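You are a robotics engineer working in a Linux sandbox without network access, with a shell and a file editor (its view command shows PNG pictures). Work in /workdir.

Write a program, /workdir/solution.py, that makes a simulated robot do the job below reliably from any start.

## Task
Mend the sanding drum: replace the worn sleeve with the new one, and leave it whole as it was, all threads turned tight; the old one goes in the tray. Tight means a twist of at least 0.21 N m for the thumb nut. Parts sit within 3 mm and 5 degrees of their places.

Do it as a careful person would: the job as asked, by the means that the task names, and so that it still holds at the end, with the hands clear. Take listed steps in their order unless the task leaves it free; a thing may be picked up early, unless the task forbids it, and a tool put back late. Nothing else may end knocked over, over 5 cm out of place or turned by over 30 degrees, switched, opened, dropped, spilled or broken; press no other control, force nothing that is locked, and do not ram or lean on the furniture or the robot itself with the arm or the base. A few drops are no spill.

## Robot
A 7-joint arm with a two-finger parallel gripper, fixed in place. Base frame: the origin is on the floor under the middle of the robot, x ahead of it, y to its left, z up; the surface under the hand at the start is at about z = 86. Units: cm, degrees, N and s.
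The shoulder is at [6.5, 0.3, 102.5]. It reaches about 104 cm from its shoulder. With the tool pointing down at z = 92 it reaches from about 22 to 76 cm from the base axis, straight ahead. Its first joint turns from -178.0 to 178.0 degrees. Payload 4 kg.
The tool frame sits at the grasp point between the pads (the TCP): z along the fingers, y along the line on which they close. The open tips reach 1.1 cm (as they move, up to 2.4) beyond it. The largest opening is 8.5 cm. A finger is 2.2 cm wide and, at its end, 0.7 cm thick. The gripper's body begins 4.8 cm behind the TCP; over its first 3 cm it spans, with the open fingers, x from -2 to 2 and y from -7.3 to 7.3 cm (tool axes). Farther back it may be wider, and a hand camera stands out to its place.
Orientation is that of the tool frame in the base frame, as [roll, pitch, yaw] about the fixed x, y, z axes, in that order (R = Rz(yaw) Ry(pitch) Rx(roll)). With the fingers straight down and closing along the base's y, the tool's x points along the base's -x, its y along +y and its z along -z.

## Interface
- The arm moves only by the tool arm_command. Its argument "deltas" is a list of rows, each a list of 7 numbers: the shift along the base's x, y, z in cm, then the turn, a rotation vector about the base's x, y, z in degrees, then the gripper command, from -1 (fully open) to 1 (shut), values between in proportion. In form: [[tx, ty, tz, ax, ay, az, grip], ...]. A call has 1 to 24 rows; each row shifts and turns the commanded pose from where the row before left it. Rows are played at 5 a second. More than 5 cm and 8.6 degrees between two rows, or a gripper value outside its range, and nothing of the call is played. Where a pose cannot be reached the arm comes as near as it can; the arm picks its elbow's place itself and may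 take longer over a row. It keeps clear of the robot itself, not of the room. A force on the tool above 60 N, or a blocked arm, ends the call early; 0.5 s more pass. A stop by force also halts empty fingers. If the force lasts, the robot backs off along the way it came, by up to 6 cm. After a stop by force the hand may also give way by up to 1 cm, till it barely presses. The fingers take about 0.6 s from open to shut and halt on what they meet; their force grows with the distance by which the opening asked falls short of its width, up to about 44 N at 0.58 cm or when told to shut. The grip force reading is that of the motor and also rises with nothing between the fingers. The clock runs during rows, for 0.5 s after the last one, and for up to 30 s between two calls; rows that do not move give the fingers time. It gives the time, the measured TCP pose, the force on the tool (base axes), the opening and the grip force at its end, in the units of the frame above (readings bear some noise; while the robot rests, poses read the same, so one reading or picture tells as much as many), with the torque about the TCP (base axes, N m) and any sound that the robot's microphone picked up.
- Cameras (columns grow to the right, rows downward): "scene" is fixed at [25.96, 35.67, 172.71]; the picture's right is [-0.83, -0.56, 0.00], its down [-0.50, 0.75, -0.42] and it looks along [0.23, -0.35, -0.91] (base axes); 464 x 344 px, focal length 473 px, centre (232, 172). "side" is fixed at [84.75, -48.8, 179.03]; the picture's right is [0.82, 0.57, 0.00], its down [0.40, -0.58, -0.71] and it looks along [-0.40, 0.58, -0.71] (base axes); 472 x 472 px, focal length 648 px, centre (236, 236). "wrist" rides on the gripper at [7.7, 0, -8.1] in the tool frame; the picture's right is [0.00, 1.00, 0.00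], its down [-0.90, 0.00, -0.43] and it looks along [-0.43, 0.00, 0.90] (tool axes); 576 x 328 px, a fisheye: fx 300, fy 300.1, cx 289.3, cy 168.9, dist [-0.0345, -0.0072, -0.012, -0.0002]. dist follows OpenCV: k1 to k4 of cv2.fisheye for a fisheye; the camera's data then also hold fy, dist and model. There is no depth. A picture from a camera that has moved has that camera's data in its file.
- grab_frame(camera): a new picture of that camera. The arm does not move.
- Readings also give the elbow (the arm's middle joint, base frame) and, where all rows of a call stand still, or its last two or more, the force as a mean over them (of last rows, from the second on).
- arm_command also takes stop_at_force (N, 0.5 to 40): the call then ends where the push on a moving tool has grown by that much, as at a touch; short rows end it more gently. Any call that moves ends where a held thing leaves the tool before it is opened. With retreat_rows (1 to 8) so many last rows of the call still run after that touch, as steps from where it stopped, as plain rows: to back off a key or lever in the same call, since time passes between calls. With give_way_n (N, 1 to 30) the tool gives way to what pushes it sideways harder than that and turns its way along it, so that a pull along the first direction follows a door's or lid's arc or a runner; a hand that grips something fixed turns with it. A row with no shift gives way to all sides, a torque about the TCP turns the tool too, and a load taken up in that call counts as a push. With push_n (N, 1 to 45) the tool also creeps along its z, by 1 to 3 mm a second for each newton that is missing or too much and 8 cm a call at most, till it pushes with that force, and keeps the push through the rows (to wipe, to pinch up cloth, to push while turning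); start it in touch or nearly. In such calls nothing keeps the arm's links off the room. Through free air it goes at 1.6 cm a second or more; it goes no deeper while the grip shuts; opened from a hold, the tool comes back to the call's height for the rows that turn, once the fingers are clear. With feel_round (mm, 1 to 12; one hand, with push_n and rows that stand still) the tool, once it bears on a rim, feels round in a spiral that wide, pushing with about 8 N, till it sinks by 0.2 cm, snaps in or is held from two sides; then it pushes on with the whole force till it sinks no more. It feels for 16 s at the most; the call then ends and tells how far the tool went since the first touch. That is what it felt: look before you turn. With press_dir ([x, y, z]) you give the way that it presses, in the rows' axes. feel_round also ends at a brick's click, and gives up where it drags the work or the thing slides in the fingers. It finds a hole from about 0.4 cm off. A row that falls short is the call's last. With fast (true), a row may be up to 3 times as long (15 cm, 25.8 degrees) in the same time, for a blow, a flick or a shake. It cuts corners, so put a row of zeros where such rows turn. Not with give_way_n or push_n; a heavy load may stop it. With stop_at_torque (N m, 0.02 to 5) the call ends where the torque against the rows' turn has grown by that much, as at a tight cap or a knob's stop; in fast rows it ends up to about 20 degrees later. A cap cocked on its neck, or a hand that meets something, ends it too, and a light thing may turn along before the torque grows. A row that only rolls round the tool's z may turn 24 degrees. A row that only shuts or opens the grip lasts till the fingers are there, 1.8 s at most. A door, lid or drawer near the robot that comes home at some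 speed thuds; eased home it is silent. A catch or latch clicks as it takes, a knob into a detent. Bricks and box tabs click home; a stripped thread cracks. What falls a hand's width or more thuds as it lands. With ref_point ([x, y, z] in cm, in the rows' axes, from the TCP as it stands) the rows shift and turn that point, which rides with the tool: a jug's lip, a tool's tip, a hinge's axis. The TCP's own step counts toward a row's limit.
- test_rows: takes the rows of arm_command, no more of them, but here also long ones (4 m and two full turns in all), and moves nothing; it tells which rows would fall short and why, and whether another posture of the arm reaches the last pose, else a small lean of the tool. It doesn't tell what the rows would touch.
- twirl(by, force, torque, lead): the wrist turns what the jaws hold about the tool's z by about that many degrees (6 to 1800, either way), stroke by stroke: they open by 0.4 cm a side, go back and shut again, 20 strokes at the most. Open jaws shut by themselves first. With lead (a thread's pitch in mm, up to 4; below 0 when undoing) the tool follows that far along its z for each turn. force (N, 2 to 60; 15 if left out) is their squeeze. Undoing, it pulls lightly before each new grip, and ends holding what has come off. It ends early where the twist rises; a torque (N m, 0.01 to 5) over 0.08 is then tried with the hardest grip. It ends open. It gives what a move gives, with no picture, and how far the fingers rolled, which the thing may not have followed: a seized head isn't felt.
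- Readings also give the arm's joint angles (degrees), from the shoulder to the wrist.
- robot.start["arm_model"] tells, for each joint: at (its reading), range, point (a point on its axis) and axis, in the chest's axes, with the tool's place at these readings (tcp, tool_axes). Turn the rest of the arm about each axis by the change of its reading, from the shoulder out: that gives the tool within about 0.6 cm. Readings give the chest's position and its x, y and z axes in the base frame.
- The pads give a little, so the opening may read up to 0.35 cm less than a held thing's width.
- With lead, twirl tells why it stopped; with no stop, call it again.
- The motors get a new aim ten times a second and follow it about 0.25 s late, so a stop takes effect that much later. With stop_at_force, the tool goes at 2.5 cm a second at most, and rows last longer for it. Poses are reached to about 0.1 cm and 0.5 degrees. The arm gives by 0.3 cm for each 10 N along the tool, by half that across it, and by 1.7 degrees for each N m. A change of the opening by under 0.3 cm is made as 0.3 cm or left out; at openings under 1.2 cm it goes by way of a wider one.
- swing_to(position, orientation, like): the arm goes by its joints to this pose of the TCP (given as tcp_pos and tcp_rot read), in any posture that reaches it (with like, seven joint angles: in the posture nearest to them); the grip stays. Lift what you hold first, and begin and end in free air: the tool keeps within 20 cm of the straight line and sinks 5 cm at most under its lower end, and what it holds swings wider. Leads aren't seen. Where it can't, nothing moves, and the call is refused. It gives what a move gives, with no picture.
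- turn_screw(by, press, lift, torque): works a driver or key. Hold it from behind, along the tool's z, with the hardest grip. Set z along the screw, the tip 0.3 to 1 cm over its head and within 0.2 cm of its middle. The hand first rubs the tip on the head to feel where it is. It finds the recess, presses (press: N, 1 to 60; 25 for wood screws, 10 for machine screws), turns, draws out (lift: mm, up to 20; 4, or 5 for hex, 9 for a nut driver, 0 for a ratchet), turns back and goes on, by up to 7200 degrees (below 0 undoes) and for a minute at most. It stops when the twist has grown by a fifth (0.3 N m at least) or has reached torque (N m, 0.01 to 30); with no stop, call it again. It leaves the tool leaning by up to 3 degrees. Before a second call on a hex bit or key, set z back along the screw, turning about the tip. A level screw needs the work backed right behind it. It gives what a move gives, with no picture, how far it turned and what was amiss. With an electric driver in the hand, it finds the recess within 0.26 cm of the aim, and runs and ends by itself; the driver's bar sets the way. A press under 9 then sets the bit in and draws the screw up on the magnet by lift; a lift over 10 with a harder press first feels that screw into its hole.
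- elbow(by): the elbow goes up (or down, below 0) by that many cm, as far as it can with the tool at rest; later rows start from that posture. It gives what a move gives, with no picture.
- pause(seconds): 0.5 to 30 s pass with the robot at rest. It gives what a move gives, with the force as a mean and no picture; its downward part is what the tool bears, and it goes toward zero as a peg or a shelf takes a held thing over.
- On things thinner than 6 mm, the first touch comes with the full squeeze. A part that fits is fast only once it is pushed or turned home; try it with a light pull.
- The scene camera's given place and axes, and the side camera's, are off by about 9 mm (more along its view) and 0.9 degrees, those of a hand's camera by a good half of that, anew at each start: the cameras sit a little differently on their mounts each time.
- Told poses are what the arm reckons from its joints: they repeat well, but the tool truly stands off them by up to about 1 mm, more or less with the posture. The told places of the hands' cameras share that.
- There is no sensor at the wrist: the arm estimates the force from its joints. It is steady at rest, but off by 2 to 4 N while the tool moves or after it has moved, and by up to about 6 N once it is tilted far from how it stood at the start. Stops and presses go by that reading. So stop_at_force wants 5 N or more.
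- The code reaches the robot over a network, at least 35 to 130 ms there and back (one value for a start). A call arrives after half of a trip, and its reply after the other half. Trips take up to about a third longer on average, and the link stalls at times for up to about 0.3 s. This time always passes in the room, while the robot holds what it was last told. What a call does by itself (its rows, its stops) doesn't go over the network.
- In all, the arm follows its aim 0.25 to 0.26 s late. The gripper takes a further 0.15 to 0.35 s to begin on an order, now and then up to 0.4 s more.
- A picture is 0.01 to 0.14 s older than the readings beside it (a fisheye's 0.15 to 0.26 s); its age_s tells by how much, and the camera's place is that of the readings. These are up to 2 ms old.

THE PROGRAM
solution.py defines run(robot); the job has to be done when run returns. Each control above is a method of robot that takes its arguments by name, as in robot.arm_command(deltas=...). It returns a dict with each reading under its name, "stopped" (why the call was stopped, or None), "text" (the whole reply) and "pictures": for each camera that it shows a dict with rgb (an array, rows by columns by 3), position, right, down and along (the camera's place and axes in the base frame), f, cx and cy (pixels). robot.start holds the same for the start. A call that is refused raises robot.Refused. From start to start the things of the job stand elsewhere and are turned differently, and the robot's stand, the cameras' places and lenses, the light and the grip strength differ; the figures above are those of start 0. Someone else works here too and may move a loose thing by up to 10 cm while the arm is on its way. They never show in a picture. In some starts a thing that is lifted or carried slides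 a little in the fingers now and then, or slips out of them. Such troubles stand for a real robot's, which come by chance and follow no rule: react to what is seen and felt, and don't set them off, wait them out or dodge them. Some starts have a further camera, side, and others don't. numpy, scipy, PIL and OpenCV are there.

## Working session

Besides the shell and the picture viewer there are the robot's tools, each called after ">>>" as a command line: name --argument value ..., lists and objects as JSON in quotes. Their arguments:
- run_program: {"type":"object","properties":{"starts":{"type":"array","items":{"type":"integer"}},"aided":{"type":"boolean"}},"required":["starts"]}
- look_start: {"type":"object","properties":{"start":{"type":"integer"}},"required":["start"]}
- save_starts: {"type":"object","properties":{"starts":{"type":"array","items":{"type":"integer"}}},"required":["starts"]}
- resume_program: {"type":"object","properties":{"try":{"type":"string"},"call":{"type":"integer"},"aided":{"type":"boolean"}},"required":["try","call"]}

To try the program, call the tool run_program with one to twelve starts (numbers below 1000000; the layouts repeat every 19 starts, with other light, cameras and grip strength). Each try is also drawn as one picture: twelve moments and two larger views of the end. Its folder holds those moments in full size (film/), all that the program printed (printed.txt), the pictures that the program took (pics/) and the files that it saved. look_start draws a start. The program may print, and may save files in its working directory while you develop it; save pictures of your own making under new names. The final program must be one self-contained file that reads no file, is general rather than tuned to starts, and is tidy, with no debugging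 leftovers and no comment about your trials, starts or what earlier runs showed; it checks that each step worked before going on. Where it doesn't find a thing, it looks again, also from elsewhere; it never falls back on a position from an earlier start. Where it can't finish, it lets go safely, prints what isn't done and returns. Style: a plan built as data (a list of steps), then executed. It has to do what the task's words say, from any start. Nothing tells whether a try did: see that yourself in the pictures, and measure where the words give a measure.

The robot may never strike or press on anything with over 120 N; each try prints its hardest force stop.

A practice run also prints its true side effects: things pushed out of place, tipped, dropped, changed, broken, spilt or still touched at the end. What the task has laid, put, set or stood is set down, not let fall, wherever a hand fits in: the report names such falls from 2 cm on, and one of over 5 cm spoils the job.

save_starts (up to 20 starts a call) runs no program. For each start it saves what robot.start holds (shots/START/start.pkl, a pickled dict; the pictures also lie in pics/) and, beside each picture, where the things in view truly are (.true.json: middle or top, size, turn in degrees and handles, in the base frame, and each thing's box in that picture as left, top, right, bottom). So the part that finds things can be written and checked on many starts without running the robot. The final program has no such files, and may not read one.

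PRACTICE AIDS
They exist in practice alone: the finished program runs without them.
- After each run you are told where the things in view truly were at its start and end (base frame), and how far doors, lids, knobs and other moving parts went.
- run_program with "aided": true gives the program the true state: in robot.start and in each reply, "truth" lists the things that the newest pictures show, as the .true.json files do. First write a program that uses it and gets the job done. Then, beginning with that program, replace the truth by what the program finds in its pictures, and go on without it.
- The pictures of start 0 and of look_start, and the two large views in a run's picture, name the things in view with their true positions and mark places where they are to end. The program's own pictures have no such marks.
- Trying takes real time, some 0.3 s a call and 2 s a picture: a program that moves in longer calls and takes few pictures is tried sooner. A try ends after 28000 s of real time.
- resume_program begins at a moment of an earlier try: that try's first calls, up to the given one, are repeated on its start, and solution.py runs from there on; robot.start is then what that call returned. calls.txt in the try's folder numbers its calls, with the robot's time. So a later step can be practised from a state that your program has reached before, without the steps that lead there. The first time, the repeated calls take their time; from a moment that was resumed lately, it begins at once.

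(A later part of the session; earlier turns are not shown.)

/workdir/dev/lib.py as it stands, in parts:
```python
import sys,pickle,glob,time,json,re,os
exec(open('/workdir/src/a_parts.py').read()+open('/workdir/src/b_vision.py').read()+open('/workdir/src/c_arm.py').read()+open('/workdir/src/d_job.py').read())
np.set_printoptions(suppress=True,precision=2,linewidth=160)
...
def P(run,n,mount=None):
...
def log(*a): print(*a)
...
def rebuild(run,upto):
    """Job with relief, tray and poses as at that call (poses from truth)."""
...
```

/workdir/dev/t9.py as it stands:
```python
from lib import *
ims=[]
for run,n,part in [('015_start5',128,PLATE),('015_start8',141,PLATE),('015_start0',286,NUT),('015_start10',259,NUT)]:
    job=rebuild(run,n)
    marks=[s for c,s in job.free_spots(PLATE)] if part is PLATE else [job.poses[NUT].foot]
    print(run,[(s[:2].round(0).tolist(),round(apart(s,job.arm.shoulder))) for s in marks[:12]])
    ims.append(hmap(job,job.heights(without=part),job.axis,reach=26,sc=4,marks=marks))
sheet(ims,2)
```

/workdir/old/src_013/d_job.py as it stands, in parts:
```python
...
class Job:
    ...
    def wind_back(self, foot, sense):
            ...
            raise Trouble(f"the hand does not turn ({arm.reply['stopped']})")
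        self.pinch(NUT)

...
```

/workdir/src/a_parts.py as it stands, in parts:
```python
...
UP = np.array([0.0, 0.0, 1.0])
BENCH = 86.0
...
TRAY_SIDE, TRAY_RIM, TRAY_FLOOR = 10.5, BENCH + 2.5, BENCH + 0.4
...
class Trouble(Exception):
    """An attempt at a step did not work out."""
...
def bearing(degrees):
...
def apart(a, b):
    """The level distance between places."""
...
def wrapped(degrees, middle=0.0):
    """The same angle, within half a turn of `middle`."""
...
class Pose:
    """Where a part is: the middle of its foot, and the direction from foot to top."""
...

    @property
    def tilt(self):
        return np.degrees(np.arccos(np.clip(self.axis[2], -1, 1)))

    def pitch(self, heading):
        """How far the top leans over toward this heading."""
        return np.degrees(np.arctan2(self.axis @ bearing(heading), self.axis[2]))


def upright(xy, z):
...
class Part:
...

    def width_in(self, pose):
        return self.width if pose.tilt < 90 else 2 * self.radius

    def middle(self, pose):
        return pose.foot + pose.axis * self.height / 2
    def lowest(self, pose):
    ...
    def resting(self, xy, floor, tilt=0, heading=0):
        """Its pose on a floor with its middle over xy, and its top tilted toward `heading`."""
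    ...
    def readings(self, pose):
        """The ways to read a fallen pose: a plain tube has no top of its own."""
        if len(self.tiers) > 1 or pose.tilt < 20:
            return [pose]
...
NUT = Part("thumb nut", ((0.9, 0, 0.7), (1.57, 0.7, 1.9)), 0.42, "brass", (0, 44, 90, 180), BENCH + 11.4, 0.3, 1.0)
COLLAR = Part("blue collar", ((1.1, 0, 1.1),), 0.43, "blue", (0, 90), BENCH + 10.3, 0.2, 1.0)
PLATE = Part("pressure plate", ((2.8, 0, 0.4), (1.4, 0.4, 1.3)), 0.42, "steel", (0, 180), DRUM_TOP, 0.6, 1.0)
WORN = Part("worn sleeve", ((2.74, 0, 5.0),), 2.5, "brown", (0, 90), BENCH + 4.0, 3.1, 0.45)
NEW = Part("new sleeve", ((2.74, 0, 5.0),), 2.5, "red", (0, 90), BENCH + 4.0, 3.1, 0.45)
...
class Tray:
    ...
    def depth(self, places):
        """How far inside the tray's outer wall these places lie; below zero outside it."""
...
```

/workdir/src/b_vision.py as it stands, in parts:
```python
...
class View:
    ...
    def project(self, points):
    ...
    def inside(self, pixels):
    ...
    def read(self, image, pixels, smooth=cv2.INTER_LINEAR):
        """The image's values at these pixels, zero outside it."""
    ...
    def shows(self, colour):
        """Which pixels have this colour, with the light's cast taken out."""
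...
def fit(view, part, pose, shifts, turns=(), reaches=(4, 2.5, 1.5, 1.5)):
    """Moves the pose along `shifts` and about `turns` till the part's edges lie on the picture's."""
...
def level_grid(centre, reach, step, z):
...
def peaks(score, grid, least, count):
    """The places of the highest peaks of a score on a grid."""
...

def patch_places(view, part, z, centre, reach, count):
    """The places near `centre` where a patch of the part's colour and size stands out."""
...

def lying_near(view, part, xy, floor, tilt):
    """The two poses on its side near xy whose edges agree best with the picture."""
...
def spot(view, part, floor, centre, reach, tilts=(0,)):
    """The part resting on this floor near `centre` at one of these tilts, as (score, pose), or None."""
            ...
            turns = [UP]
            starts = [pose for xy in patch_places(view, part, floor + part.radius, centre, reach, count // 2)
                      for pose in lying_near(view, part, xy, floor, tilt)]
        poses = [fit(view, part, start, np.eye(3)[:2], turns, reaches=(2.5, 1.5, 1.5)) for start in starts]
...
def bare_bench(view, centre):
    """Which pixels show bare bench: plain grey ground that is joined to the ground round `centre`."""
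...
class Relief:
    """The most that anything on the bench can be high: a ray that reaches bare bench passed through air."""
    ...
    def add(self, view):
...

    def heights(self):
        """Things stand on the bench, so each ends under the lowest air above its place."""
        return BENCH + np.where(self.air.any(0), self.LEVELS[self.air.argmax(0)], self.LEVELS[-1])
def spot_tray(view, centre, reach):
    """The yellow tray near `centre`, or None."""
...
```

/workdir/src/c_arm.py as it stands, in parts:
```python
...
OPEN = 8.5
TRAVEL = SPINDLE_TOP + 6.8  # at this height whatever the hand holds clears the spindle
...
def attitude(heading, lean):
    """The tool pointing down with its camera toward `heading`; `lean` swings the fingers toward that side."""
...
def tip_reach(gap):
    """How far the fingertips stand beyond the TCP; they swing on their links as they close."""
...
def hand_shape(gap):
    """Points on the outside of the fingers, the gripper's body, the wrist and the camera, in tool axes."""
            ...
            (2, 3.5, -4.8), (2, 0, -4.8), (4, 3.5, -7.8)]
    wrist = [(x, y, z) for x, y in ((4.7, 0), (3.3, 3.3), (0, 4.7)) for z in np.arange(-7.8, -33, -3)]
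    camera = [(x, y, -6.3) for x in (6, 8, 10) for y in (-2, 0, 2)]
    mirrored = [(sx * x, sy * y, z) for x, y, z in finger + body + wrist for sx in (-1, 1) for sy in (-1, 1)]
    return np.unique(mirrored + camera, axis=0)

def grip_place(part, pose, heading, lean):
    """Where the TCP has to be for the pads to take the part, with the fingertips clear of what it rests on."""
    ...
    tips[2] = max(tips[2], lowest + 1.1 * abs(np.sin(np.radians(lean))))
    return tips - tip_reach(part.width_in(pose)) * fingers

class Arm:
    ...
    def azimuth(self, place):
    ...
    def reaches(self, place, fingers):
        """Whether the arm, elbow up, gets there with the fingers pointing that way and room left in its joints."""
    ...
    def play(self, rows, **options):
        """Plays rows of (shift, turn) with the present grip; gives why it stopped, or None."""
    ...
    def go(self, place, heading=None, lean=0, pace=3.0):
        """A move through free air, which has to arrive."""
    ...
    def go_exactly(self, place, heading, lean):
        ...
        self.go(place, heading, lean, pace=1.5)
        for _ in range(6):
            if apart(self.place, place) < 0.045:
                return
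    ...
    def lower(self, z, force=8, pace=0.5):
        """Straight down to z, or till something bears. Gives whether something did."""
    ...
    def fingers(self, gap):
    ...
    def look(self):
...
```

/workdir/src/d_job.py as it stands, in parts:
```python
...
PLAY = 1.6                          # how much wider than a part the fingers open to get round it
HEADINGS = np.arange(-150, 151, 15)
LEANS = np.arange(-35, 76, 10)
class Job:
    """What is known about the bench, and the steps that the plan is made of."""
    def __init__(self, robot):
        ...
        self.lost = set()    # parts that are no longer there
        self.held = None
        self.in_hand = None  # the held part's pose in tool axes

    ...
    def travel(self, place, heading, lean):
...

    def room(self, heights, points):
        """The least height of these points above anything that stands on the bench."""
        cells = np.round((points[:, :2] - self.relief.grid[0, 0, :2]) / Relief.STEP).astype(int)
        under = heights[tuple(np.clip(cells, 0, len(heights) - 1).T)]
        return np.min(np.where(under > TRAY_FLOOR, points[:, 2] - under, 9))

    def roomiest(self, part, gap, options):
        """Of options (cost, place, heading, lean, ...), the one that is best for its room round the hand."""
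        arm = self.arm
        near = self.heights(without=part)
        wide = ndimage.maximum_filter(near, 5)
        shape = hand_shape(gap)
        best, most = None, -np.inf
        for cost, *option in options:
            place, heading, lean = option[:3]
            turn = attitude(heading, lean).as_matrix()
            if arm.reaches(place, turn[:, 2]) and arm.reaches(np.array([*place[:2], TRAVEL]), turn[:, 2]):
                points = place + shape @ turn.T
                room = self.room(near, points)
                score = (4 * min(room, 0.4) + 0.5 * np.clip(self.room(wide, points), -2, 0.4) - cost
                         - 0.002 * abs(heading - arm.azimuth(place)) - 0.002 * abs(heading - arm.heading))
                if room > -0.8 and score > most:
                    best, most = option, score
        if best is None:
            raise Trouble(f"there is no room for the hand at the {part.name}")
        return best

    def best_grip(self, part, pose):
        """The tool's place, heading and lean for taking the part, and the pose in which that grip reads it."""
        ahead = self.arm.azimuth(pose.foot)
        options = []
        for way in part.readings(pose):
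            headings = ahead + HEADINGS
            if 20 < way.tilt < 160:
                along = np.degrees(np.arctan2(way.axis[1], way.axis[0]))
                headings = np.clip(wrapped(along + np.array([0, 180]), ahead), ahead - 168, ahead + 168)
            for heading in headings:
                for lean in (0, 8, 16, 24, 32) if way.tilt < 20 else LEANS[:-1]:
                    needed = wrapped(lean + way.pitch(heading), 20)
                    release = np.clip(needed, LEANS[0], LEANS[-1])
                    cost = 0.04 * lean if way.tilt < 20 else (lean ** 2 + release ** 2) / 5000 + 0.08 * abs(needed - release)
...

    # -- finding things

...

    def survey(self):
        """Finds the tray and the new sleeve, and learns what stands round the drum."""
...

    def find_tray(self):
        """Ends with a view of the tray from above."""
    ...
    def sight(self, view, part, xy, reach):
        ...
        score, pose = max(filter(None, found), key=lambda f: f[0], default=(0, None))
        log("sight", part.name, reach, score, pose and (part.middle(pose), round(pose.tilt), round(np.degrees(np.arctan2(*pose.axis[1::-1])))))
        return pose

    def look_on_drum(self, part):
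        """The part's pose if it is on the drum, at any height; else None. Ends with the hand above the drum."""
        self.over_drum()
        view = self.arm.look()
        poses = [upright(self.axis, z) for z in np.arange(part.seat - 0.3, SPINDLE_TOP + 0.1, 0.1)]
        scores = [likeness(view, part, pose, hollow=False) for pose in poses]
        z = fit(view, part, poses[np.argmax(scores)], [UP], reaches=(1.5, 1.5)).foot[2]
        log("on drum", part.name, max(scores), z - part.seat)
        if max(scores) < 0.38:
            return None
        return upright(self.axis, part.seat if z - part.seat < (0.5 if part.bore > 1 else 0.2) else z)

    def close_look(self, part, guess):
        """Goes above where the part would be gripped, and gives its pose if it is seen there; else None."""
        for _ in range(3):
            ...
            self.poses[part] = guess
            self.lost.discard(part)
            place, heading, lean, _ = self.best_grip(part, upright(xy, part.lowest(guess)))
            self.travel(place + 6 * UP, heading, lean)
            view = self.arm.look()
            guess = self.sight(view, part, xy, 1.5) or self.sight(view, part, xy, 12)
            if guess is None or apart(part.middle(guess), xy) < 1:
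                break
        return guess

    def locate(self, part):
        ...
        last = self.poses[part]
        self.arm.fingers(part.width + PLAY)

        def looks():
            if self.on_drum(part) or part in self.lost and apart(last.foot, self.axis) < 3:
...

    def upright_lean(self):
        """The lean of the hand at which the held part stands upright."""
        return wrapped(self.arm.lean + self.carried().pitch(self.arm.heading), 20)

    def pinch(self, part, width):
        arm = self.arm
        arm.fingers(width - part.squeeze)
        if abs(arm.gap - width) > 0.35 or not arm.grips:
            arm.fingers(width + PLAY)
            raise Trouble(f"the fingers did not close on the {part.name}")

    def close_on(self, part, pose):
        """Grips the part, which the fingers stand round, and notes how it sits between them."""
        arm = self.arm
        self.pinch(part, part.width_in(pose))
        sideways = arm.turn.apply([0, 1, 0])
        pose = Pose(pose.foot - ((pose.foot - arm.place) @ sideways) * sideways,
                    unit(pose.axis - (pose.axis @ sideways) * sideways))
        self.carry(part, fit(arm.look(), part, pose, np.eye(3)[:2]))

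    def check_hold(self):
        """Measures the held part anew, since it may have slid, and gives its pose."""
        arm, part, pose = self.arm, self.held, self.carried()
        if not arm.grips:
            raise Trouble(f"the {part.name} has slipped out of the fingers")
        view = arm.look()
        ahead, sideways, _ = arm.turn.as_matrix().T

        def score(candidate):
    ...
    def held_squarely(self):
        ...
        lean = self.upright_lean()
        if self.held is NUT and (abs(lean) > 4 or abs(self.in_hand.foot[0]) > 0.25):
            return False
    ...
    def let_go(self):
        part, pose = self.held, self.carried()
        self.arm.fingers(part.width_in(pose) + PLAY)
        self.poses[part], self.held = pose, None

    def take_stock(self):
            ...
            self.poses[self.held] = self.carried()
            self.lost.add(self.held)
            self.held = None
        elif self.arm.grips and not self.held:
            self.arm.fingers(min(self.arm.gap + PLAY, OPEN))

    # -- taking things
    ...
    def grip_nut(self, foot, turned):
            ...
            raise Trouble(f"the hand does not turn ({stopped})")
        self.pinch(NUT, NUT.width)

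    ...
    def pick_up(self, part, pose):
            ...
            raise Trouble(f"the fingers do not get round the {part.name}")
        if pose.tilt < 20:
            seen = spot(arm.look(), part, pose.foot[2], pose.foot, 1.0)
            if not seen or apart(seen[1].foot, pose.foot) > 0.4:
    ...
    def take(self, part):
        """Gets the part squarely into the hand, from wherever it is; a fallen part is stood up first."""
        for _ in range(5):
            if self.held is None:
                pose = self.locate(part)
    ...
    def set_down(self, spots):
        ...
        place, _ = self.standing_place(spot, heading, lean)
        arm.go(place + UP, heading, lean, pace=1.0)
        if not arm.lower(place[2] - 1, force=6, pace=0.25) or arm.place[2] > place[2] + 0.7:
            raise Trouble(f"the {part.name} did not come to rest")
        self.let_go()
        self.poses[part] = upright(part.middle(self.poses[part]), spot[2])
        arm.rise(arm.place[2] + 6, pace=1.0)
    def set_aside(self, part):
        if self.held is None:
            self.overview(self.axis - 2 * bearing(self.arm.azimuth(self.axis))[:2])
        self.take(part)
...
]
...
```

View /workdir/dev/t.png

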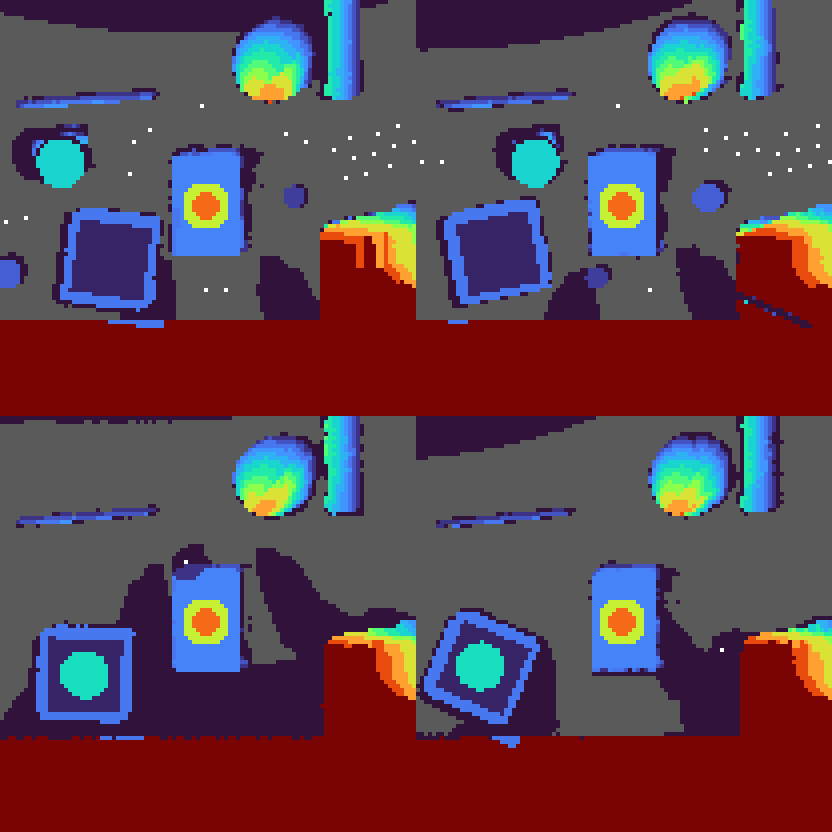

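```bash
cd /workdir && python3 - <<'E'
def sub(s,a,b):
    assert s.count(a)==1,(s.count(a),a); return s.replace(a,b)
def between(s,a,b,new):
    i=s.index(a); j=s.index(b,i); return s[:i]+new+s[j:]
s=open('src/a_parts.py').read()
s=sub(s,'''    def width_in(self, pose):
        return self.width if pose.tilt < 90 else 2 * self.radius

''','')
s=sub(s,'''    @property
    def tilt(self):
        return np.degrees(np.arccos(np.clip(self.axis[2], -1, 1)))
''','''    @property
    def tilt(self):
        return np.degrees(np.arccos(np.clip(self.axis[2], -1, 1)))

    @property
    def stands(self):
        return self.tilt < 20
''')
s=sub(s,"or pose.tilt < 20:","or pose.stands:")
open('src/a_parts.py','w').write(s)

s=open('src/b_vision.py').read()
s=between(s,"def patch_places(","def lying_near(",'''def patch_places(view, mask, part, floor, centre, reach, count, least=0.25):
    """The places near `centre` where a patch of the part's size stands out in the mask."""
    step, size = 0.2, np.sqrt(part.radius * (part.radius + 2 * part.height / np.pi) / 2)
    grid = level_grid(centre, reach + 3 * size, step, floor + min(part.radius, part.height))
    pixels = view.project(grid)
    flat = view.read(mask, pixels) * view.inside(pixels)
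    score = ndimage.gaussian_filter(flat, 0.6 * size / step) - ndimage.gaussian_filter(flat, 1.6 * size / step)
    return peaks(score * (apart(grid, centre) < reach + size), grid, least, count)


''')
s=sub(s,'''            starts = [pose for xy in patch_places(view, part, floor + part.radius, centre, reach, count // 2)
                      for pose in lying_near(view, part, xy, floor, tilt)]''','''            places = patch_places(view, view.shows(part.colour), part, floor, centre, reach, count // 2)
            starts = [pose for xy in places for pose in lying_near(view, part, xy, floor, tilt)]''')
s=sub(s,'''    def heights(self):
        """Things stand''','''    def was_bare(self, xy, radius):
        """Whether most of the bench round xy has been seen bare at some time."""
        near = self.air[0][apart(self.grid, xy) < radius]
        return 2 * near.sum() > near.size

    def heights(self):
        """Things stand''')
open('src/b_vision.py','w').write(s)

s=open('src/c_arm.py').read()
s=sub(s,'''    wrist = [(x, y, z) for x, y in ((4.7, 0), (3.3, 3.3), (0, 4.7)) for z in np.arange(-7.8, -33, -3)]
''','''    wrist = [(4 if z > -13 else 4.7) * bearing(turn) + z * UP for turn in (0, 45, 90) for z in np.arange(-7.8, -33, -3)]
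''')
s=sub(s,"np.unique(mirrored + camera, axis=0)","np.array(mirrored + camera)")
s=sub(s,"    if pose.tilt < 20:\n","    if pose.stands:\n")
s=sub(s,"tip_reach(part.width_in(pose))","tip_reach(part.width if pose.stands else 2 * part.radius)")
open('src/c_arm.py','w').write(s)

s=open('src/d_job.py').read()
s=sub(s,'''        self.held = None
        self.in_hand''','''        self.fallen = set()  # parts that have to be stood on a free spot before they are used
        self.tried = []      # the grips (place, heading) that have been tried on fallen parts
        self.held = None
        self.in_hand''')
s=between(s,"    def room(self","    # -- finding things",'''    def room(self, heights, points):
        """How high each point is above what stands under it on the bench."""
        cells = np.round((points[:, :2] - self.relief.grid[0, 0, :2]) / Relief.STEP).astype(int)
        under = heights[tuple(np.clip(cells, 0, len(heights) - 1).T)]
        return np.where(under > TRAY_FLOOR, np.clip(points[:, 2] - under, -2, 0.4), 0.4)

    def roomiest(self, part, gap, options):
        """Of options (cost, place, heading, lean, ...), the one that is best for its room round the hand.

        The fingertips may come down where the map is in doubt, since they go by touch; the rest may not.
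        """
        arm = self.arm
        near = self.heights(without=part)
        wide = ndimage.maximum_filter(near, 5)
        shape = hand_shape(gap)
        tips = shape[:, 2] > -1
        best, most = None, -np.inf
        for cost, *option in options:
            place, heading, lean = option[:3]
            turn = attitude(heading, lean).as_matrix()
            if arm.reaches(place, turn[:, 2]) and arm.reaches(np.array([*place[:2], TRAVEL]), turn[:, 2]):
                points = place + shape @ turn.T
                room = self.room(near, points)
                score = (2 * room.min() + 15 * room[tips].mean() + 0.5 * self.room(wide, points).min() - cost
                         - 0.002 * abs(heading - arm.azimuth(place)) - 0.002 * abs(heading - arm.heading))
                if room[~tips].min() > -0.8 and score > most:
                    best, most = option, score
        if best is None:
            raise Trouble(f"there is no room for the hand at the {part.name}")
        return best

    def opening(self, part):
        """How wide the fingers open to get round the part."""
        if part in self.fallen:
            return min(np.hypot(2 * part.radius, part.height) + 1.3, OPEN)
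        return part.width + PLAY

    def grips_for(self, part, pose):
        """Ways (cost, heading, lean, pose) to take the part: from above, or so that it can be turned upright."""
        ahead = self.arm.azimuth(pose.foot)
        for way in part.readings(pose):
            for heading in ahead + HEADINGS:
                for lean in (0, 8, 16, 24, 32):
                    yield 0.04 * lean + (0 if way.stands else 10), heading, lean, way
            if way.stands:
                continue
            along = wrapped(np.degrees(np.arctan2(way.axis[1], way.axis[0])) + np.array([0, 180]), ahead)
            for heading in ahead + HEADINGS if way.tilt > 160 else np.clip(along, ahead - 168, ahead + 168):
                for lean in LEANS[:-1]:
                    needed = wrapped(lean + way.pitch(heading), 20)
                    release = np.clip(needed, LEANS[0], LEANS[-1])
                    yield (lean ** 2 + release ** 2) / 5000 + 0.08 * abs(needed - release), heading, lean, way

    def best_grip(self, part, pose):
        """The tool's place, heading and lean for taking the part, and the pose in which that grip reads it."""
        options = []
        for cost, heading, lean, way in self.grips_for(part, pose):
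            place = grip_place(part, way, heading, lean)
            cost += sum(3 for xy, other in self.tried
                        if apart(xy, pose.foot) < 2 and abs(wrapped(2 * (heading - other))) < 40)
            options += [(cost + 2.5 * abs(shift), place + shift * bearing(heading), heading, lean, way)
                        for shift in (0, -0.6, 0.6)]
        return self.roomiest(part, self.opening(part), options)

''')
s=between(s,"    def survey(self):","    def find_tray(self):",'''    def by_drum(self, beyond, left):
        """A place near the drum, as the arm sees it."""
        ahead = self.arm.azimuth(self.axis)
        return self.axis + (beyond * bearing(ahead) + left * bearing(ahead + 90))[:2]

    def survey(self):
        """Learns what stands round the drum, and finds the tray and the new sleeve."""
        near = [self.by_drum(*offset) for offset in ((0, -13), (-17, -22), (-20, 8), (0, 15))]
        for index, xy in enumerate(near + self.sweep()):
            view = self.overview(xy)
            if index < len(near) - 1:
                continue
            self.tray = spot_tray(view, xy, 26) or self.tray
            sleeve = spot(view, NEW, BENCH, xy, 28)
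            if sleeve:
                self.poses[NEW] = sleeve[1]
            if self.tray and NEW in self.poses:
                return
        raise Trouble("the tray or the new sleeve is not in sight")

''')
s=sub(s,'''round(np.degrees(np.arctan2(*pose.axis[1::-1])))))
        return pose
''','''round(np.degrees(np.arctan2(*pose.axis[1::-1])))))
        if pose is None and part in self.fallen:
            return self.stray_patch(view, part, floor, xy, reach)
        return pose

    def stray_patch(self, view, part, floor, xy, reach):
        """A part that leans on something fits none of its poses, but shows as a patch where there was none."""
        mask = view.shows(part.colour) * ~bare_bench(view, self.axis)
        mask[int(0.6 * len(mask)):] = 0  # the fingers' part of the picture
        others = [other.middle(pose) for other, pose in self.poses.items() if other is not part]
        for place in patch_places(view, mask, part, floor, xy, reach, 4, least=0.35):
            new = self.relief.was_bare(place, part.radius + 1) or part is not NUT and self.tray.depth(place) > -1
            if new and all(apart(place, other) > 3 for other in others):
                log("patch", place)
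                return part.resting(place, floor, 180)
        return None
''')
s=sub(s,'''            place, heading, lean, _ = self.best_grip(part, upright(xy, part.lowest(guess)))
            self.travel(place + 6 * UP, heading, lean)
            view = self.arm.look()
''','''            place, heading, lean, _ = self.best_grip(part, upright(xy, part.lowest(guess)))
            self.travel(place + 6 * UP, heading, lean)
            view = self.arm.look()
''')
s=sub(s,'''        self.arm.fingers(part.width + PLAY)

        def looks():''','''        self.arm.fingers(part.width + PLAY)

        def looks():''')
s=sub(s,'''        self.lost.discard(part)
        return pose

    # -- holding''','''        self.lost.discard(part)
        if self.on_drum(part):
            self.fallen.discard(part)
        elif not pose.stands:
            self.fallen.add(part)
        return pose

    # -- holding''')
s=between(s,"    def upright_lean(self):","    def check_hold(self):",'''    def upright_lean(self):
        """The lean of the hand at which the held part stands upright, if leaning can bring that about."""
        arm = self.arm
        if abs(self.in_hand.axis[1]) > 0.5:
            return arm.lean
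        return wrapped(arm.lean + self.carried().pitch(arm.heading), 20)

    def pinch(self, part):
        """Closes the fingers on the part; a fallen one may be met across or by its faces."""
        arm = self.arm
        fallen = part in self.fallen
        for width in (2 * part.radius, part.height) if fallen else (part.width,):
            arm.fingers(max(width - part.squeeze, 0.5))
            if arm.grips and (fallen or abs(arm.gap - width) < 0.35):
                return
        arm.fingers(self.opening(part))
        raise Trouble(f"the fingers did not close on the {part.name}")

    def close_on(self, part, pose):
        """Grips the part, which the fingers stand round, and notes how it sits between them."""
        arm = self.arm
        self.pinch(part)
        sideways = arm.turn.apply([0, 1, 0])
        pose = Pose(pose.foot - ((part.middle(pose) - arm.place) @ sideways) * sideways, pose.axis)
        self.carry(part, pose if part in self.fallen else fit(arm.look(), part, pose, np.eye(3)[:2]))

''')
s=sub(s,'''slipped out of the fingers")
''','''slipped out of the fingers")
        if part in self.fallen:
            return pose
''')
s=sub(s,'''        if self.held is NUT and (abs(lean) > 4 or abs(self.in_hand.foot[0]) > 0.25):''','''        if self.held in self.fallen or self.held is NUT and (abs(lean) > 4 or abs(self.in_hand.foot[0]) > 0.25):''')
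s=sub(s,"self.arm.fingers(part.width_in(pose) + PLAY)\n        self.poses[part], self.held","self.arm.fingers(min(self.arm.gap + PLAY, OPEN))\n        self.poses[part], self.held")
s=sub(s,"            self.lost.add(self.held)\n","            self.lost.add(self.held)\n            self.fallen.add(self.held)\n")
s=sub(s,"self.pinch(NUT, NUT.width)","self.pinch(NUT)")
s=between(s,"        arm.fingers(part.width_in(pose) + PLAY)\n        self.travel(place + 6","            seen = spot(arm.look(), part, pose.foot[2]",'''        arm.fingers(self.opening(part))
        self.travel(place + 6 * UP, heading, lean)
        if part in self.fallen:
            self.tried.append((pose.foot, heading))
        if arm.lower(place[2], pace=0.4):
            if arm.place[2] > place[2] + 0.6 or part not in self.fallen:
                raise Trouble(f"the fingers do not get round the {part.name}")
            arm.go(arm.aim[0] + 0.15 * UP)
        if part not in self.fallen:
''')
s=sub(s,'''        arm.go(place + UP, heading, lean, pace=1.0)
        if not arm.lower(place[2] - 1, force=6, pace=0.25) or arm.place[2] > place[2] + 0.7:
            raise Trouble(f"the {part.name} did not come to rest")
        self.let_go()
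''','''        doubt = 2.0 if part in self.fallen else 0.7
        arm.go(place + (doubt + 0.5) * UP, heading, lean, pace=1.0)
        if not arm.lower(place[2] - doubt - 0.5, force=6, pace=0.25) or arm.place[2] > place[2] + doubt:
            raise Trouble(f"the {part.name} did not come to rest")
        self.let_go()
        self.fallen.discard(part)
''')
s=sub(s,"self.overview(self.axis - 2 * bearing(self.arm.azimuth(self.axis))[:2])","self.overview(self.by_drum(-11, 0))")
s=sub(s,"        for _ in range(5):\n            if self.held is None:","        for _ in range(6):\n            if self.held is None:")
open('src/d_job.py','w').write(s)
E
cat > dev/drop.py <<'E'

LIMIT = 1700
def _run(robot):
    job=Job(robot); arm=job.arm
    for step in PLAN[:2]: attempt(job,robot,*step)
    rng=np.random.default_rng(int(job.axis.sum()*1000+abs(arm.mount[0])*1e4)+SEED)
    def drop(job,part):
        for _ in range(200):
            r,a=rng.uniform(3,14),rng.uniform(0,360); p=np.array([*job.axis,TRAVEL+0.5])+r*bearing(a)
            h,l=arm.azimuth(p)+rng.uniform(-100,100),rng.choice([10,35,60])
            if p[0]>job.axis[0]-7 and arm.reaches(p,attitude(h,l).apply(UP)): break
        job.travel(p,h,l); g=arm.asked_gap; arm.fingers(arm.gap+1.5); arm.fingers(g); arm.play([[0]*6]*8)
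    def fetch(job,part):
        if job.held is None: job.overview(job.by_drum(-11,0))
        job.take(part)
    for part in ORDER:
        if part is not NEW and any(job.on_drum(p) for p in (NUT,COLLAR,PLATE,WORN)[:(NUT,COLLAR,PLATE,WORN).index(part)]): continue
        if part in job.lost: continue
        if not attempt(job,robot,"take",fetch,part): log("RESULT notake",part.name); continue
        drop(job,part); t=robot.t; log("DROP",part.name,arm.place,arm.lean)
        ok=attempt(job,robot,"recover",Job.take,part)
        arm.look()
        log("RESULT",ok,part.name,round(robot.t-t))
        if job.held:
            if not attempt(job,robot,"aside",Job.set_aside,part): attempt(job,robot,*RETREAT[1])
        else: job.lost.add(part)
SEED=0
ORDER=[NUT,NUT,COLLAR,NEW,PLATE,NUT,COLLAR]
def print(*a): log("PRINT", *a)
E
./build.sh dev/drop.py; python3 dev/names.py; cd dev; python3 t9.py | cut -c1-150; python3 - <<'E'
import sys; sys.path.insert(0,'.')
from lib import *
for run,n,tl,az in [('015_start0',286,44,50),('015_start10',259,180,0)]:
    job=rebuild(run,n); job.fallen.add(NUT); p=NUT.resting(job.poses[NUT].foot,BENCH,tl,az); t=time.time()
    print(job.best_grip(NUT,p)[:3],time.time()-t)
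    v=P(run,n); print(job.stray_patch(v,NUT,BENCH,v.eye[:2],22))
E
```

```text
undefined set()
unused [] []
015_start5 [([57.0, 0.0], 51), ([57.0, 3.0], 51), ([73.0, -16.0], 69), ([74.0, -18.0], 70), ([74.0, -13.0], 70), ([67.0, 32.0], 69), ([75.0, -21.0], 7
015_start8 [([57.0, 9.0], 52), ([74.0, -7.0], 68), ([75.0, -9.0], 69), ([75.0, -12.0], 70), ([72.0, -6.0], 66), ([75.0, -4.0], 69), ([72.0, -8.0], 67)
015_start0 [([60.0, 10.0], 55)]
015_start10 [([49.0, -5.0], 43)]
[array([60.64, 11.16, 89.23]), np.float64(50.0), np.int64(-5)] 0.09830307960510254
None
[array([48.89, -4.  , 88.82]), np.float64(98.74903343917654), np.int64(-25)] 0.23839759826660156
None
```

```bash
cd /workdir && ls && wc -l src/* && cat build.sh && cat src/a_parts.py && cat src/c_arm.py
```

```text
build.sh
dev
old
pics
runs
shots
solution.py
src
start0
  134 src/a_parts.py
  364 src/b_vision.py
  188 src/c_arm.py
  735 src/d_job.py
 1421 total
#!/bin/bash
cd /workdir
if [ "$1" = final ]; then cat src/[a-d]_*.py | grep -v '^\s*log(' > solution.py
else cat src/[a-d]_*.py dev/hooks.py $1 > solution.py; fi
python3 -c "import ast;ast.parse(open('solution.py').read())"
"""Mend the sanding drum: swap its worn sleeve for the new one and put it together again.

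The job is the list PLAN at the end of this file. Every step looks with the hand camera, acts,
and checks its result. Lengths are in cm, angles in degrees, forces in N, twists in N m.
"""
from dataclasses import dataclass

import cv2
import numpy as np
from scipy import ndimage
from scipy.optimize import least_squares
from scipy.spatial.transform import Rotation

# ------------------------------------------------------------------------------------ the things

UP = np.array([0.0, 0.0, 1.0])
BENCH = 86.0
BLOCK_TOP = BENCH + 2.8
DRUM_TOP = BENCH + 9.0
SPINDLE_TOP = BENCH + 12.45
TRAY_SIDE, TRAY_RIM, TRAY_FLOOR = 10.5, BENCH + 2.5, BENCH + 0.4
THREAD_START = SPINDLE_TOP - 0.3
THREAD_PITCH = 0.125
TIGHT = 0.21


class Trouble(Exception):
    """An attempt at a step did not work out."""


def unit(v):
    return v / (np.linalg.norm(v, axis=-1, keepdims=True) + 1e-12)


def bearing(degrees):
    return np.array([np.cos(np.radians(degrees)), np.sin(np.radians(degrees)), 0.0])


def apart(a, b):
    """The level distance between places."""
    return np.linalg.norm(np.asarray(a)[..., :2] - np.asarray(b)[:2], axis=-1)


def wrapped(degrees, middle=0.0):
    """The same angle, within half a turn of `middle`."""
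    return middle + (degrees - middle + 180) % 360 - 180


@dataclass
class Pose:
    """Where a part is: the middle of its foot, and the direction from foot to top."""
    foot: np.ndarray
    axis: np.ndarray

    @property
    def tilt(self):
        return np.degrees(np.arccos(np.clip(self.axis[2], -1, 1)))

    @property
    def stands(self):
        return self.tilt < 20

    def pitch(self, heading):
        """How far the top leans over toward this heading."""
        return np.degrees(np.arctan2(self.axis @ bearing(heading), self.axis[2]))


def upright(xy, z):
    return Pose(np.array([xy[0], xy[1], z], float), UP)


@dataclass(frozen=True)
class Part:
    """A turned part: a stack of cylinders with a bore through it."""
    name: str
    tiers: tuple    # (radius, from, to) of each cylinder, measured from the foot
    bore: float     # radius of the hole
    colour: str
    rests: tuple    # the tilts at which it can lie on a level floor
    seat: float     # height of the foot when the part is in place on the drum
    tips: float     # how far above the foot the fingertips end in a grip
    squeeze: float  # how much narrower than the part the fingers are told to close

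    @property
    def height(self):
        return self.tiers[-1][2]

    @property
    def radius(self):
        return max(self.tiers)[0]

    @property
    def width(self):
        """The diameter by which it is gripped while it stands upright."""
        return 2 * self.tiers[-1][0]

    def middle(self, pose):
        return pose.foot + pose.axis * self.height / 2

    def lowest(self, pose):
        slant = np.linalg.norm(pose.axis[:2])
        return pose.foot[2] + min(at * pose.axis[2] - r * slant for r, *ends in self.tiers for at in ends)

    def resting(self, xy, floor, tilt=0, heading=0):
        """Its pose on a floor with its middle over xy, and its top tilted toward `heading`."""
        axis = np.cos(np.radians(tilt)) * UP + np.sin(np.radians(tilt)) * bearing(heading)
        foot = np.array([xy[0], xy[1], 0]) - axis * self.height / 2
        return Pose(foot + (floor - self.lowest(Pose(foot, axis))) * UP, axis)

    def readings(self, pose):
        """The ways to read a fallen pose: a plain tube has no top of its own."""
        if len(self.tiers) > 1 or pose.stands:
            return [pose]
        return [pose, Pose(pose.foot + self.height * pose.axis, -pose.axis)]


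NUT = Part("thumb nut", ((0.9, 0, 0.7), (1.57, 0.7, 1.9)), 0.42, "brass", (0, 44, 90, 180), BENCH + 11.4, 0.3, 1.0)
COLLAR = Part("blue collar", ((1.1, 0, 1.1),), 0.43, "blue", (0, 90), BENCH + 10.3, 0.2, 1.0)
PLATE = Part("pressure plate", ((2.8, 0, 0.4), (1.4, 0.4, 1.3)), 0.42, "steel", (0, 180), DRUM_TOP, 0.6, 1.0)
WORN = Part("worn sleeve", ((2.74, 0, 5.0),), 2.5, "brown", (0, 90), BENCH + 4.0, 3.1, 0.45)
NEW = Part("new sleeve", ((2.74, 0, 5.0),), 2.5, "red", (0, 90), BENCH + 4.0, 3.1, 0.45)


@dataclass
class Tray:
    middle: np.ndarray
    heading: float

    def depth(self, places):
        """How far inside the tray's outer wall these places lie; below zero outside it."""
        sides = np.array([bearing(self.heading), bearing(self.heading + 90)])[:, :2]
        return TRAY_SIDE / 2 - abs((np.asarray(places)[..., :2] - self.middle) @ sides.T).max(-1)


# --------------------------------------------------------------------------------------- the arm

OPEN = 8.5
TRAVEL = SPINDLE_TOP + 6.8  # at this height whatever the hand holds clears the spindle
GIVE = 0.03                 # how far the arm gives along the tool for each newton


def attitude(heading, lean):
    """The tool pointing down with its camera toward `heading`; `lean` swings the fingers toward that side."""
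    return Rotation.from_euler("ZYX", [heading, -lean, 180], degrees=True)


def tip_reach(gap):
    """How far the fingertips stand beyond the TCP; they swing on their links as they close."""
    return np.sqrt(5.715 ** 2 - (gap / 2 - 0.55) ** 2) - 3.25


def hand_shape(gap):
    """Points on the outside of the fingers, the gripper's body, the wrist and the camera, in tool axes."""
    half, tip = gap / 2, tip_reach(gap)
    finger = [(x, half + out, tip - back) for x in (0, 1.1) for out, back in ((0, 0), (0.7, 0), (1.1, 1), (1.5, 2))]
    body = [(1.6, half + 2.7, tip - 4), (0, half + 2.7, tip - 4), (2, max(5.5, half + 3.1), -4.8),
            (2, 3.5, -4.8), (2, 0, -4.8), (4, 3.5, -7.8)]
    wrist = [(4 if z > -13 else 4.7) * bearing(turn) + z * UP for turn in (0, 45, 90) for z in np.arange(-7.8, -33, -3)]
    camera = [(x, y, -6.3) for x in (6, 8, 10) for y in (-2, 0, 2)]
    mirrored = [(sx * x, sy * y, z) for x, y, z in finger + body + wrist for sx in (-1, 1) for sy in (-1, 1)]
    return np.array(mirrored + camera)


def grip_place(part, pose, heading, lean):
    """Where the TCP has to be for the pads to take the part, with the fingertips clear of what it rests on."""
    if pose.stands:
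        anchor, lowest = pose.foot + (part.tips + 0.7) * UP, pose.foot[2] + part.tips
    else:
        anchor, lowest = pose.foot + np.mean(max(part.tiers)[1:]) * pose.axis, part.lowest(pose) + 0.2
    fingers = attitude(heading, lean).apply(UP)
    tips = anchor + 0.7 * fingers
    tips[2] = max(tips[2], lowest + 1.1 * abs(np.sin(np.radians(lean))))
    return tips - tip_reach(part.width if pose.stands else 2 * part.radius) * fingers


class Arm:
    """Moves to absolute poses. Keeps the newest reading, and `aim`, the pose that the robot is told to hold."""

    def __init__(self, robot):
        self.robot = robot
        self.mount = np.zeros(6)
        self.took(robot.start)
        self.asked_gap = self.gap
        model, chest = robot.start["arm_model"], np.array(robot.start["chest position"])
        joints = np.array(model["point"])
        self.shoulder = chest + [*joints[0, :2], joints[1, 2]]
        self.upper, self.fore = np.linalg.norm(joints[[3, 5]] - joints[[1, 3]], axis=1)
        self.hand = np.linalg.norm(model["tcp"] - joints[5])

    def took(self, reply):
        self.reply = reply
        self.place = np.array(reply["tcp_pos"], float)
        self.turn = Rotation.from_euler("xyz", reply["tcp_rot"], degrees=True)
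        self.gap = reply["finger_gap"]
        self.aim = self.place, self.turn
        return reply

    @property
    def heading(self):
        """Counted on from the arm's own direction, as far as the wrist is wound."""
        return wrapped(self.aim[1].as_euler("ZYX", degrees=True)[0],
                       self.azimuth(self.place) + self.reply["joint angles"][6])

    @property
    def lean(self):
        return -self.aim[1].as_euler("ZYX", degrees=True)[1]

    @property
    def grips(self):
        return self.reply["gripper_force"] > 5

    def azimuth(self, place):
        return np.degrees(np.arctan2(place[1] - self.shoulder[1], place[0] - self.shoulder[0]))

    def reaches(self, place, fingers):
        """Whether the arm, elbow up, gets there with the fingers pointing that way and room left in its joints."""
        wrist = place - self.hand * fingers - self.shoulder
        span = np.linalg.norm(wrist)
        if not 0.45 < span / (self.upper + self.fore) < 0.985:
            return False
        dip = np.arccos((self.fore ** 2 + span ** 2 - self.upper ** 2) / (2 * self.fore * span))
        rise = np.arcsin(wrist[2] / span) - dip
        forearm = np.cos(rise) * unit(wrist * [1, 1, 0]) + np.sin(rise) * UP
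        return forearm @ fingers > np.cos(np.radians(110))

    def play(self, rows, **options):
        """Plays rows of (shift, turn) with the present grip; gives why it stopped, or None."""
        grip = float(np.clip(1 - 2 * self.asked_gap / OPEN, -1, 1))
        for first in range(0, len(rows), 24):
            chunk = np.array(rows[first:first + 24], float)
            (start, turn), shift = self.aim, chunk[:, :3].sum(0)
            reply = self.took(self.robot.arm_command(deltas=[[*row, grip] for row in chunk.tolist()], **options))
            if reply["stopped"]:
                if "line" in reply["stopped"] and np.allclose(chunk[:, 3:], 0):
                    self.aim = start + unit(shift) * (unit(shift) @ (self.place - start)), turn
                return reply["stopped"]
            if "out of reach" in reply["text"]:
                return "out of reach"
            for row in chunk:
                turn = Rotation.from_rotvec(row[3:], degrees=True) * turn
            if "push_n" in options:
                self.aim = self.place - GIVE * options["push_n"] * UP, turn
            else:
                self.aim = start + shift, turn
        return None

    def move(self, place, heading=None, lean=0, pace=3.0, **options):
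        """Goes in a straight line, `pace` cm a row, then rests. Gives why it stopped, or None."""
        start, turn = self.aim
        count = max(int(np.ceil(np.linalg.norm(place - start) / pace)), 1)
        turns = [turn] * (count + 1)
        if heading is not None:
            count = max(int(np.ceil(np.hypot(heading - self.heading, lean - self.lean) / 6)), count)
            turns = [turn] + [attitude(*a) for a in np.linspace([self.heading, self.lean], [heading, lean], count + 1)[1:]]
        rows = [[*(place - start) / count, *(b * a.inv()).as_rotvec(degrees=True)] for a, b in zip(turns, turns[1:])]
        return self.play(rows + [[0] * 6] * 2, **options)

    def go(self, place, heading=None, lean=0, pace=3.0):
        """A move through free air, which has to arrive."""
        stopped = self.move(place, heading, lean, pace)
        miss = np.linalg.norm(self.place - place)
        if miss > 0.3:
            self.aim = self.place, self.aim[1]
        if stopped or miss > 0.8:
            raise Trouble(f"the arm did not arrive ({stopped or 'it fell short'})")

    def go_exactly(self, place, heading, lean):
        """The joints stick on small shifts, so the last stretch is repeated from above till it ends on the spot."""
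        self.go(place, heading, lean, pace=1.5)
        for _ in range(6):
            if apart(self.place, place) < 0.045:
                return
            back, down = [*0.7 * (place - self.place)[:2], 0.5, 0, 0, 0], [0, 0, -0.25, 0, 0, 0]
            stopped = self.play([back, [0] * 6, down, down, [0] * 6])
            if stopped:
                raise Trouble(f"the arm did not arrive ({stopped})")

    def roll(self, heading, place=None, step=24, **options):
        """Turns the upright tool about its own axis, on its way to `place`. Gives why it stopped, or None."""
        start, turn = self.aim
        count = max(int(np.ceil(abs(heading - self.heading) / step)), 1)
        square = [0, 0, 0, *(attitude(self.heading, 0) * turn.inv()).as_rotvec(degrees=True)]
        row = np.array([*(np.zeros(3) if place is None else place - start), 0, 0, heading - self.heading]) / count
        return self.play([square] + [row] * count + [[0] * 6] * 2, **options)

    def at_height(self, z):
        return np.array([*self.aim[0][:2], z])

    def lower(self, z, force=8, pace=0.5):
        """Straight down to z, or till something bears. Gives whether something did."""
        goal, touched_at = self.at_height(z), None
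        while stopped := self.move(goal, pace=pace, stop_at_force=force):
            if "force" not in stopped:
                raise Trouble(f"the arm did not arrive ({stopped})")
            if touched_at is not None and touched_at - self.place[2] < 0.2:
                return True
            touched_at, pace = self.place[2], min(pace, 0.2)
        return self.place[2] > z + (0.35 if touched_at is None else 0.15)

    def rise(self, z, pace=2.0):
        if self.aim[0][2] < z - 0.2:
            self.go(self.at_height(z), pace=pace)

    def fingers(self, gap):
        if gap != self.asked_gap:
            self.asked_gap = gap
            self.play([[0] * 6] * 3)

    def swing(self, place, heading, lean):
        """Goes there by the joints, into the posture with the elbow up and the wrist unwound."""
        azimuth = self.azimuth(place)
        self.took(self.robot.swing_to(
            position=[float(v) for v in place],
            orientation=[float(v) for v in attitude(heading, lean).as_euler("xyz", degrees=True)],
            like=[float(azimuth), 20, 0, 70, 0, 70, float(heading - azimuth)]))
        self.aim = place, attitude(heading, lean)

    def look(self):
        self.view = View(self.robot.grab_frame(camera="wrist")["pictures"]["wrist"], self.mount)
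        return self.view
```

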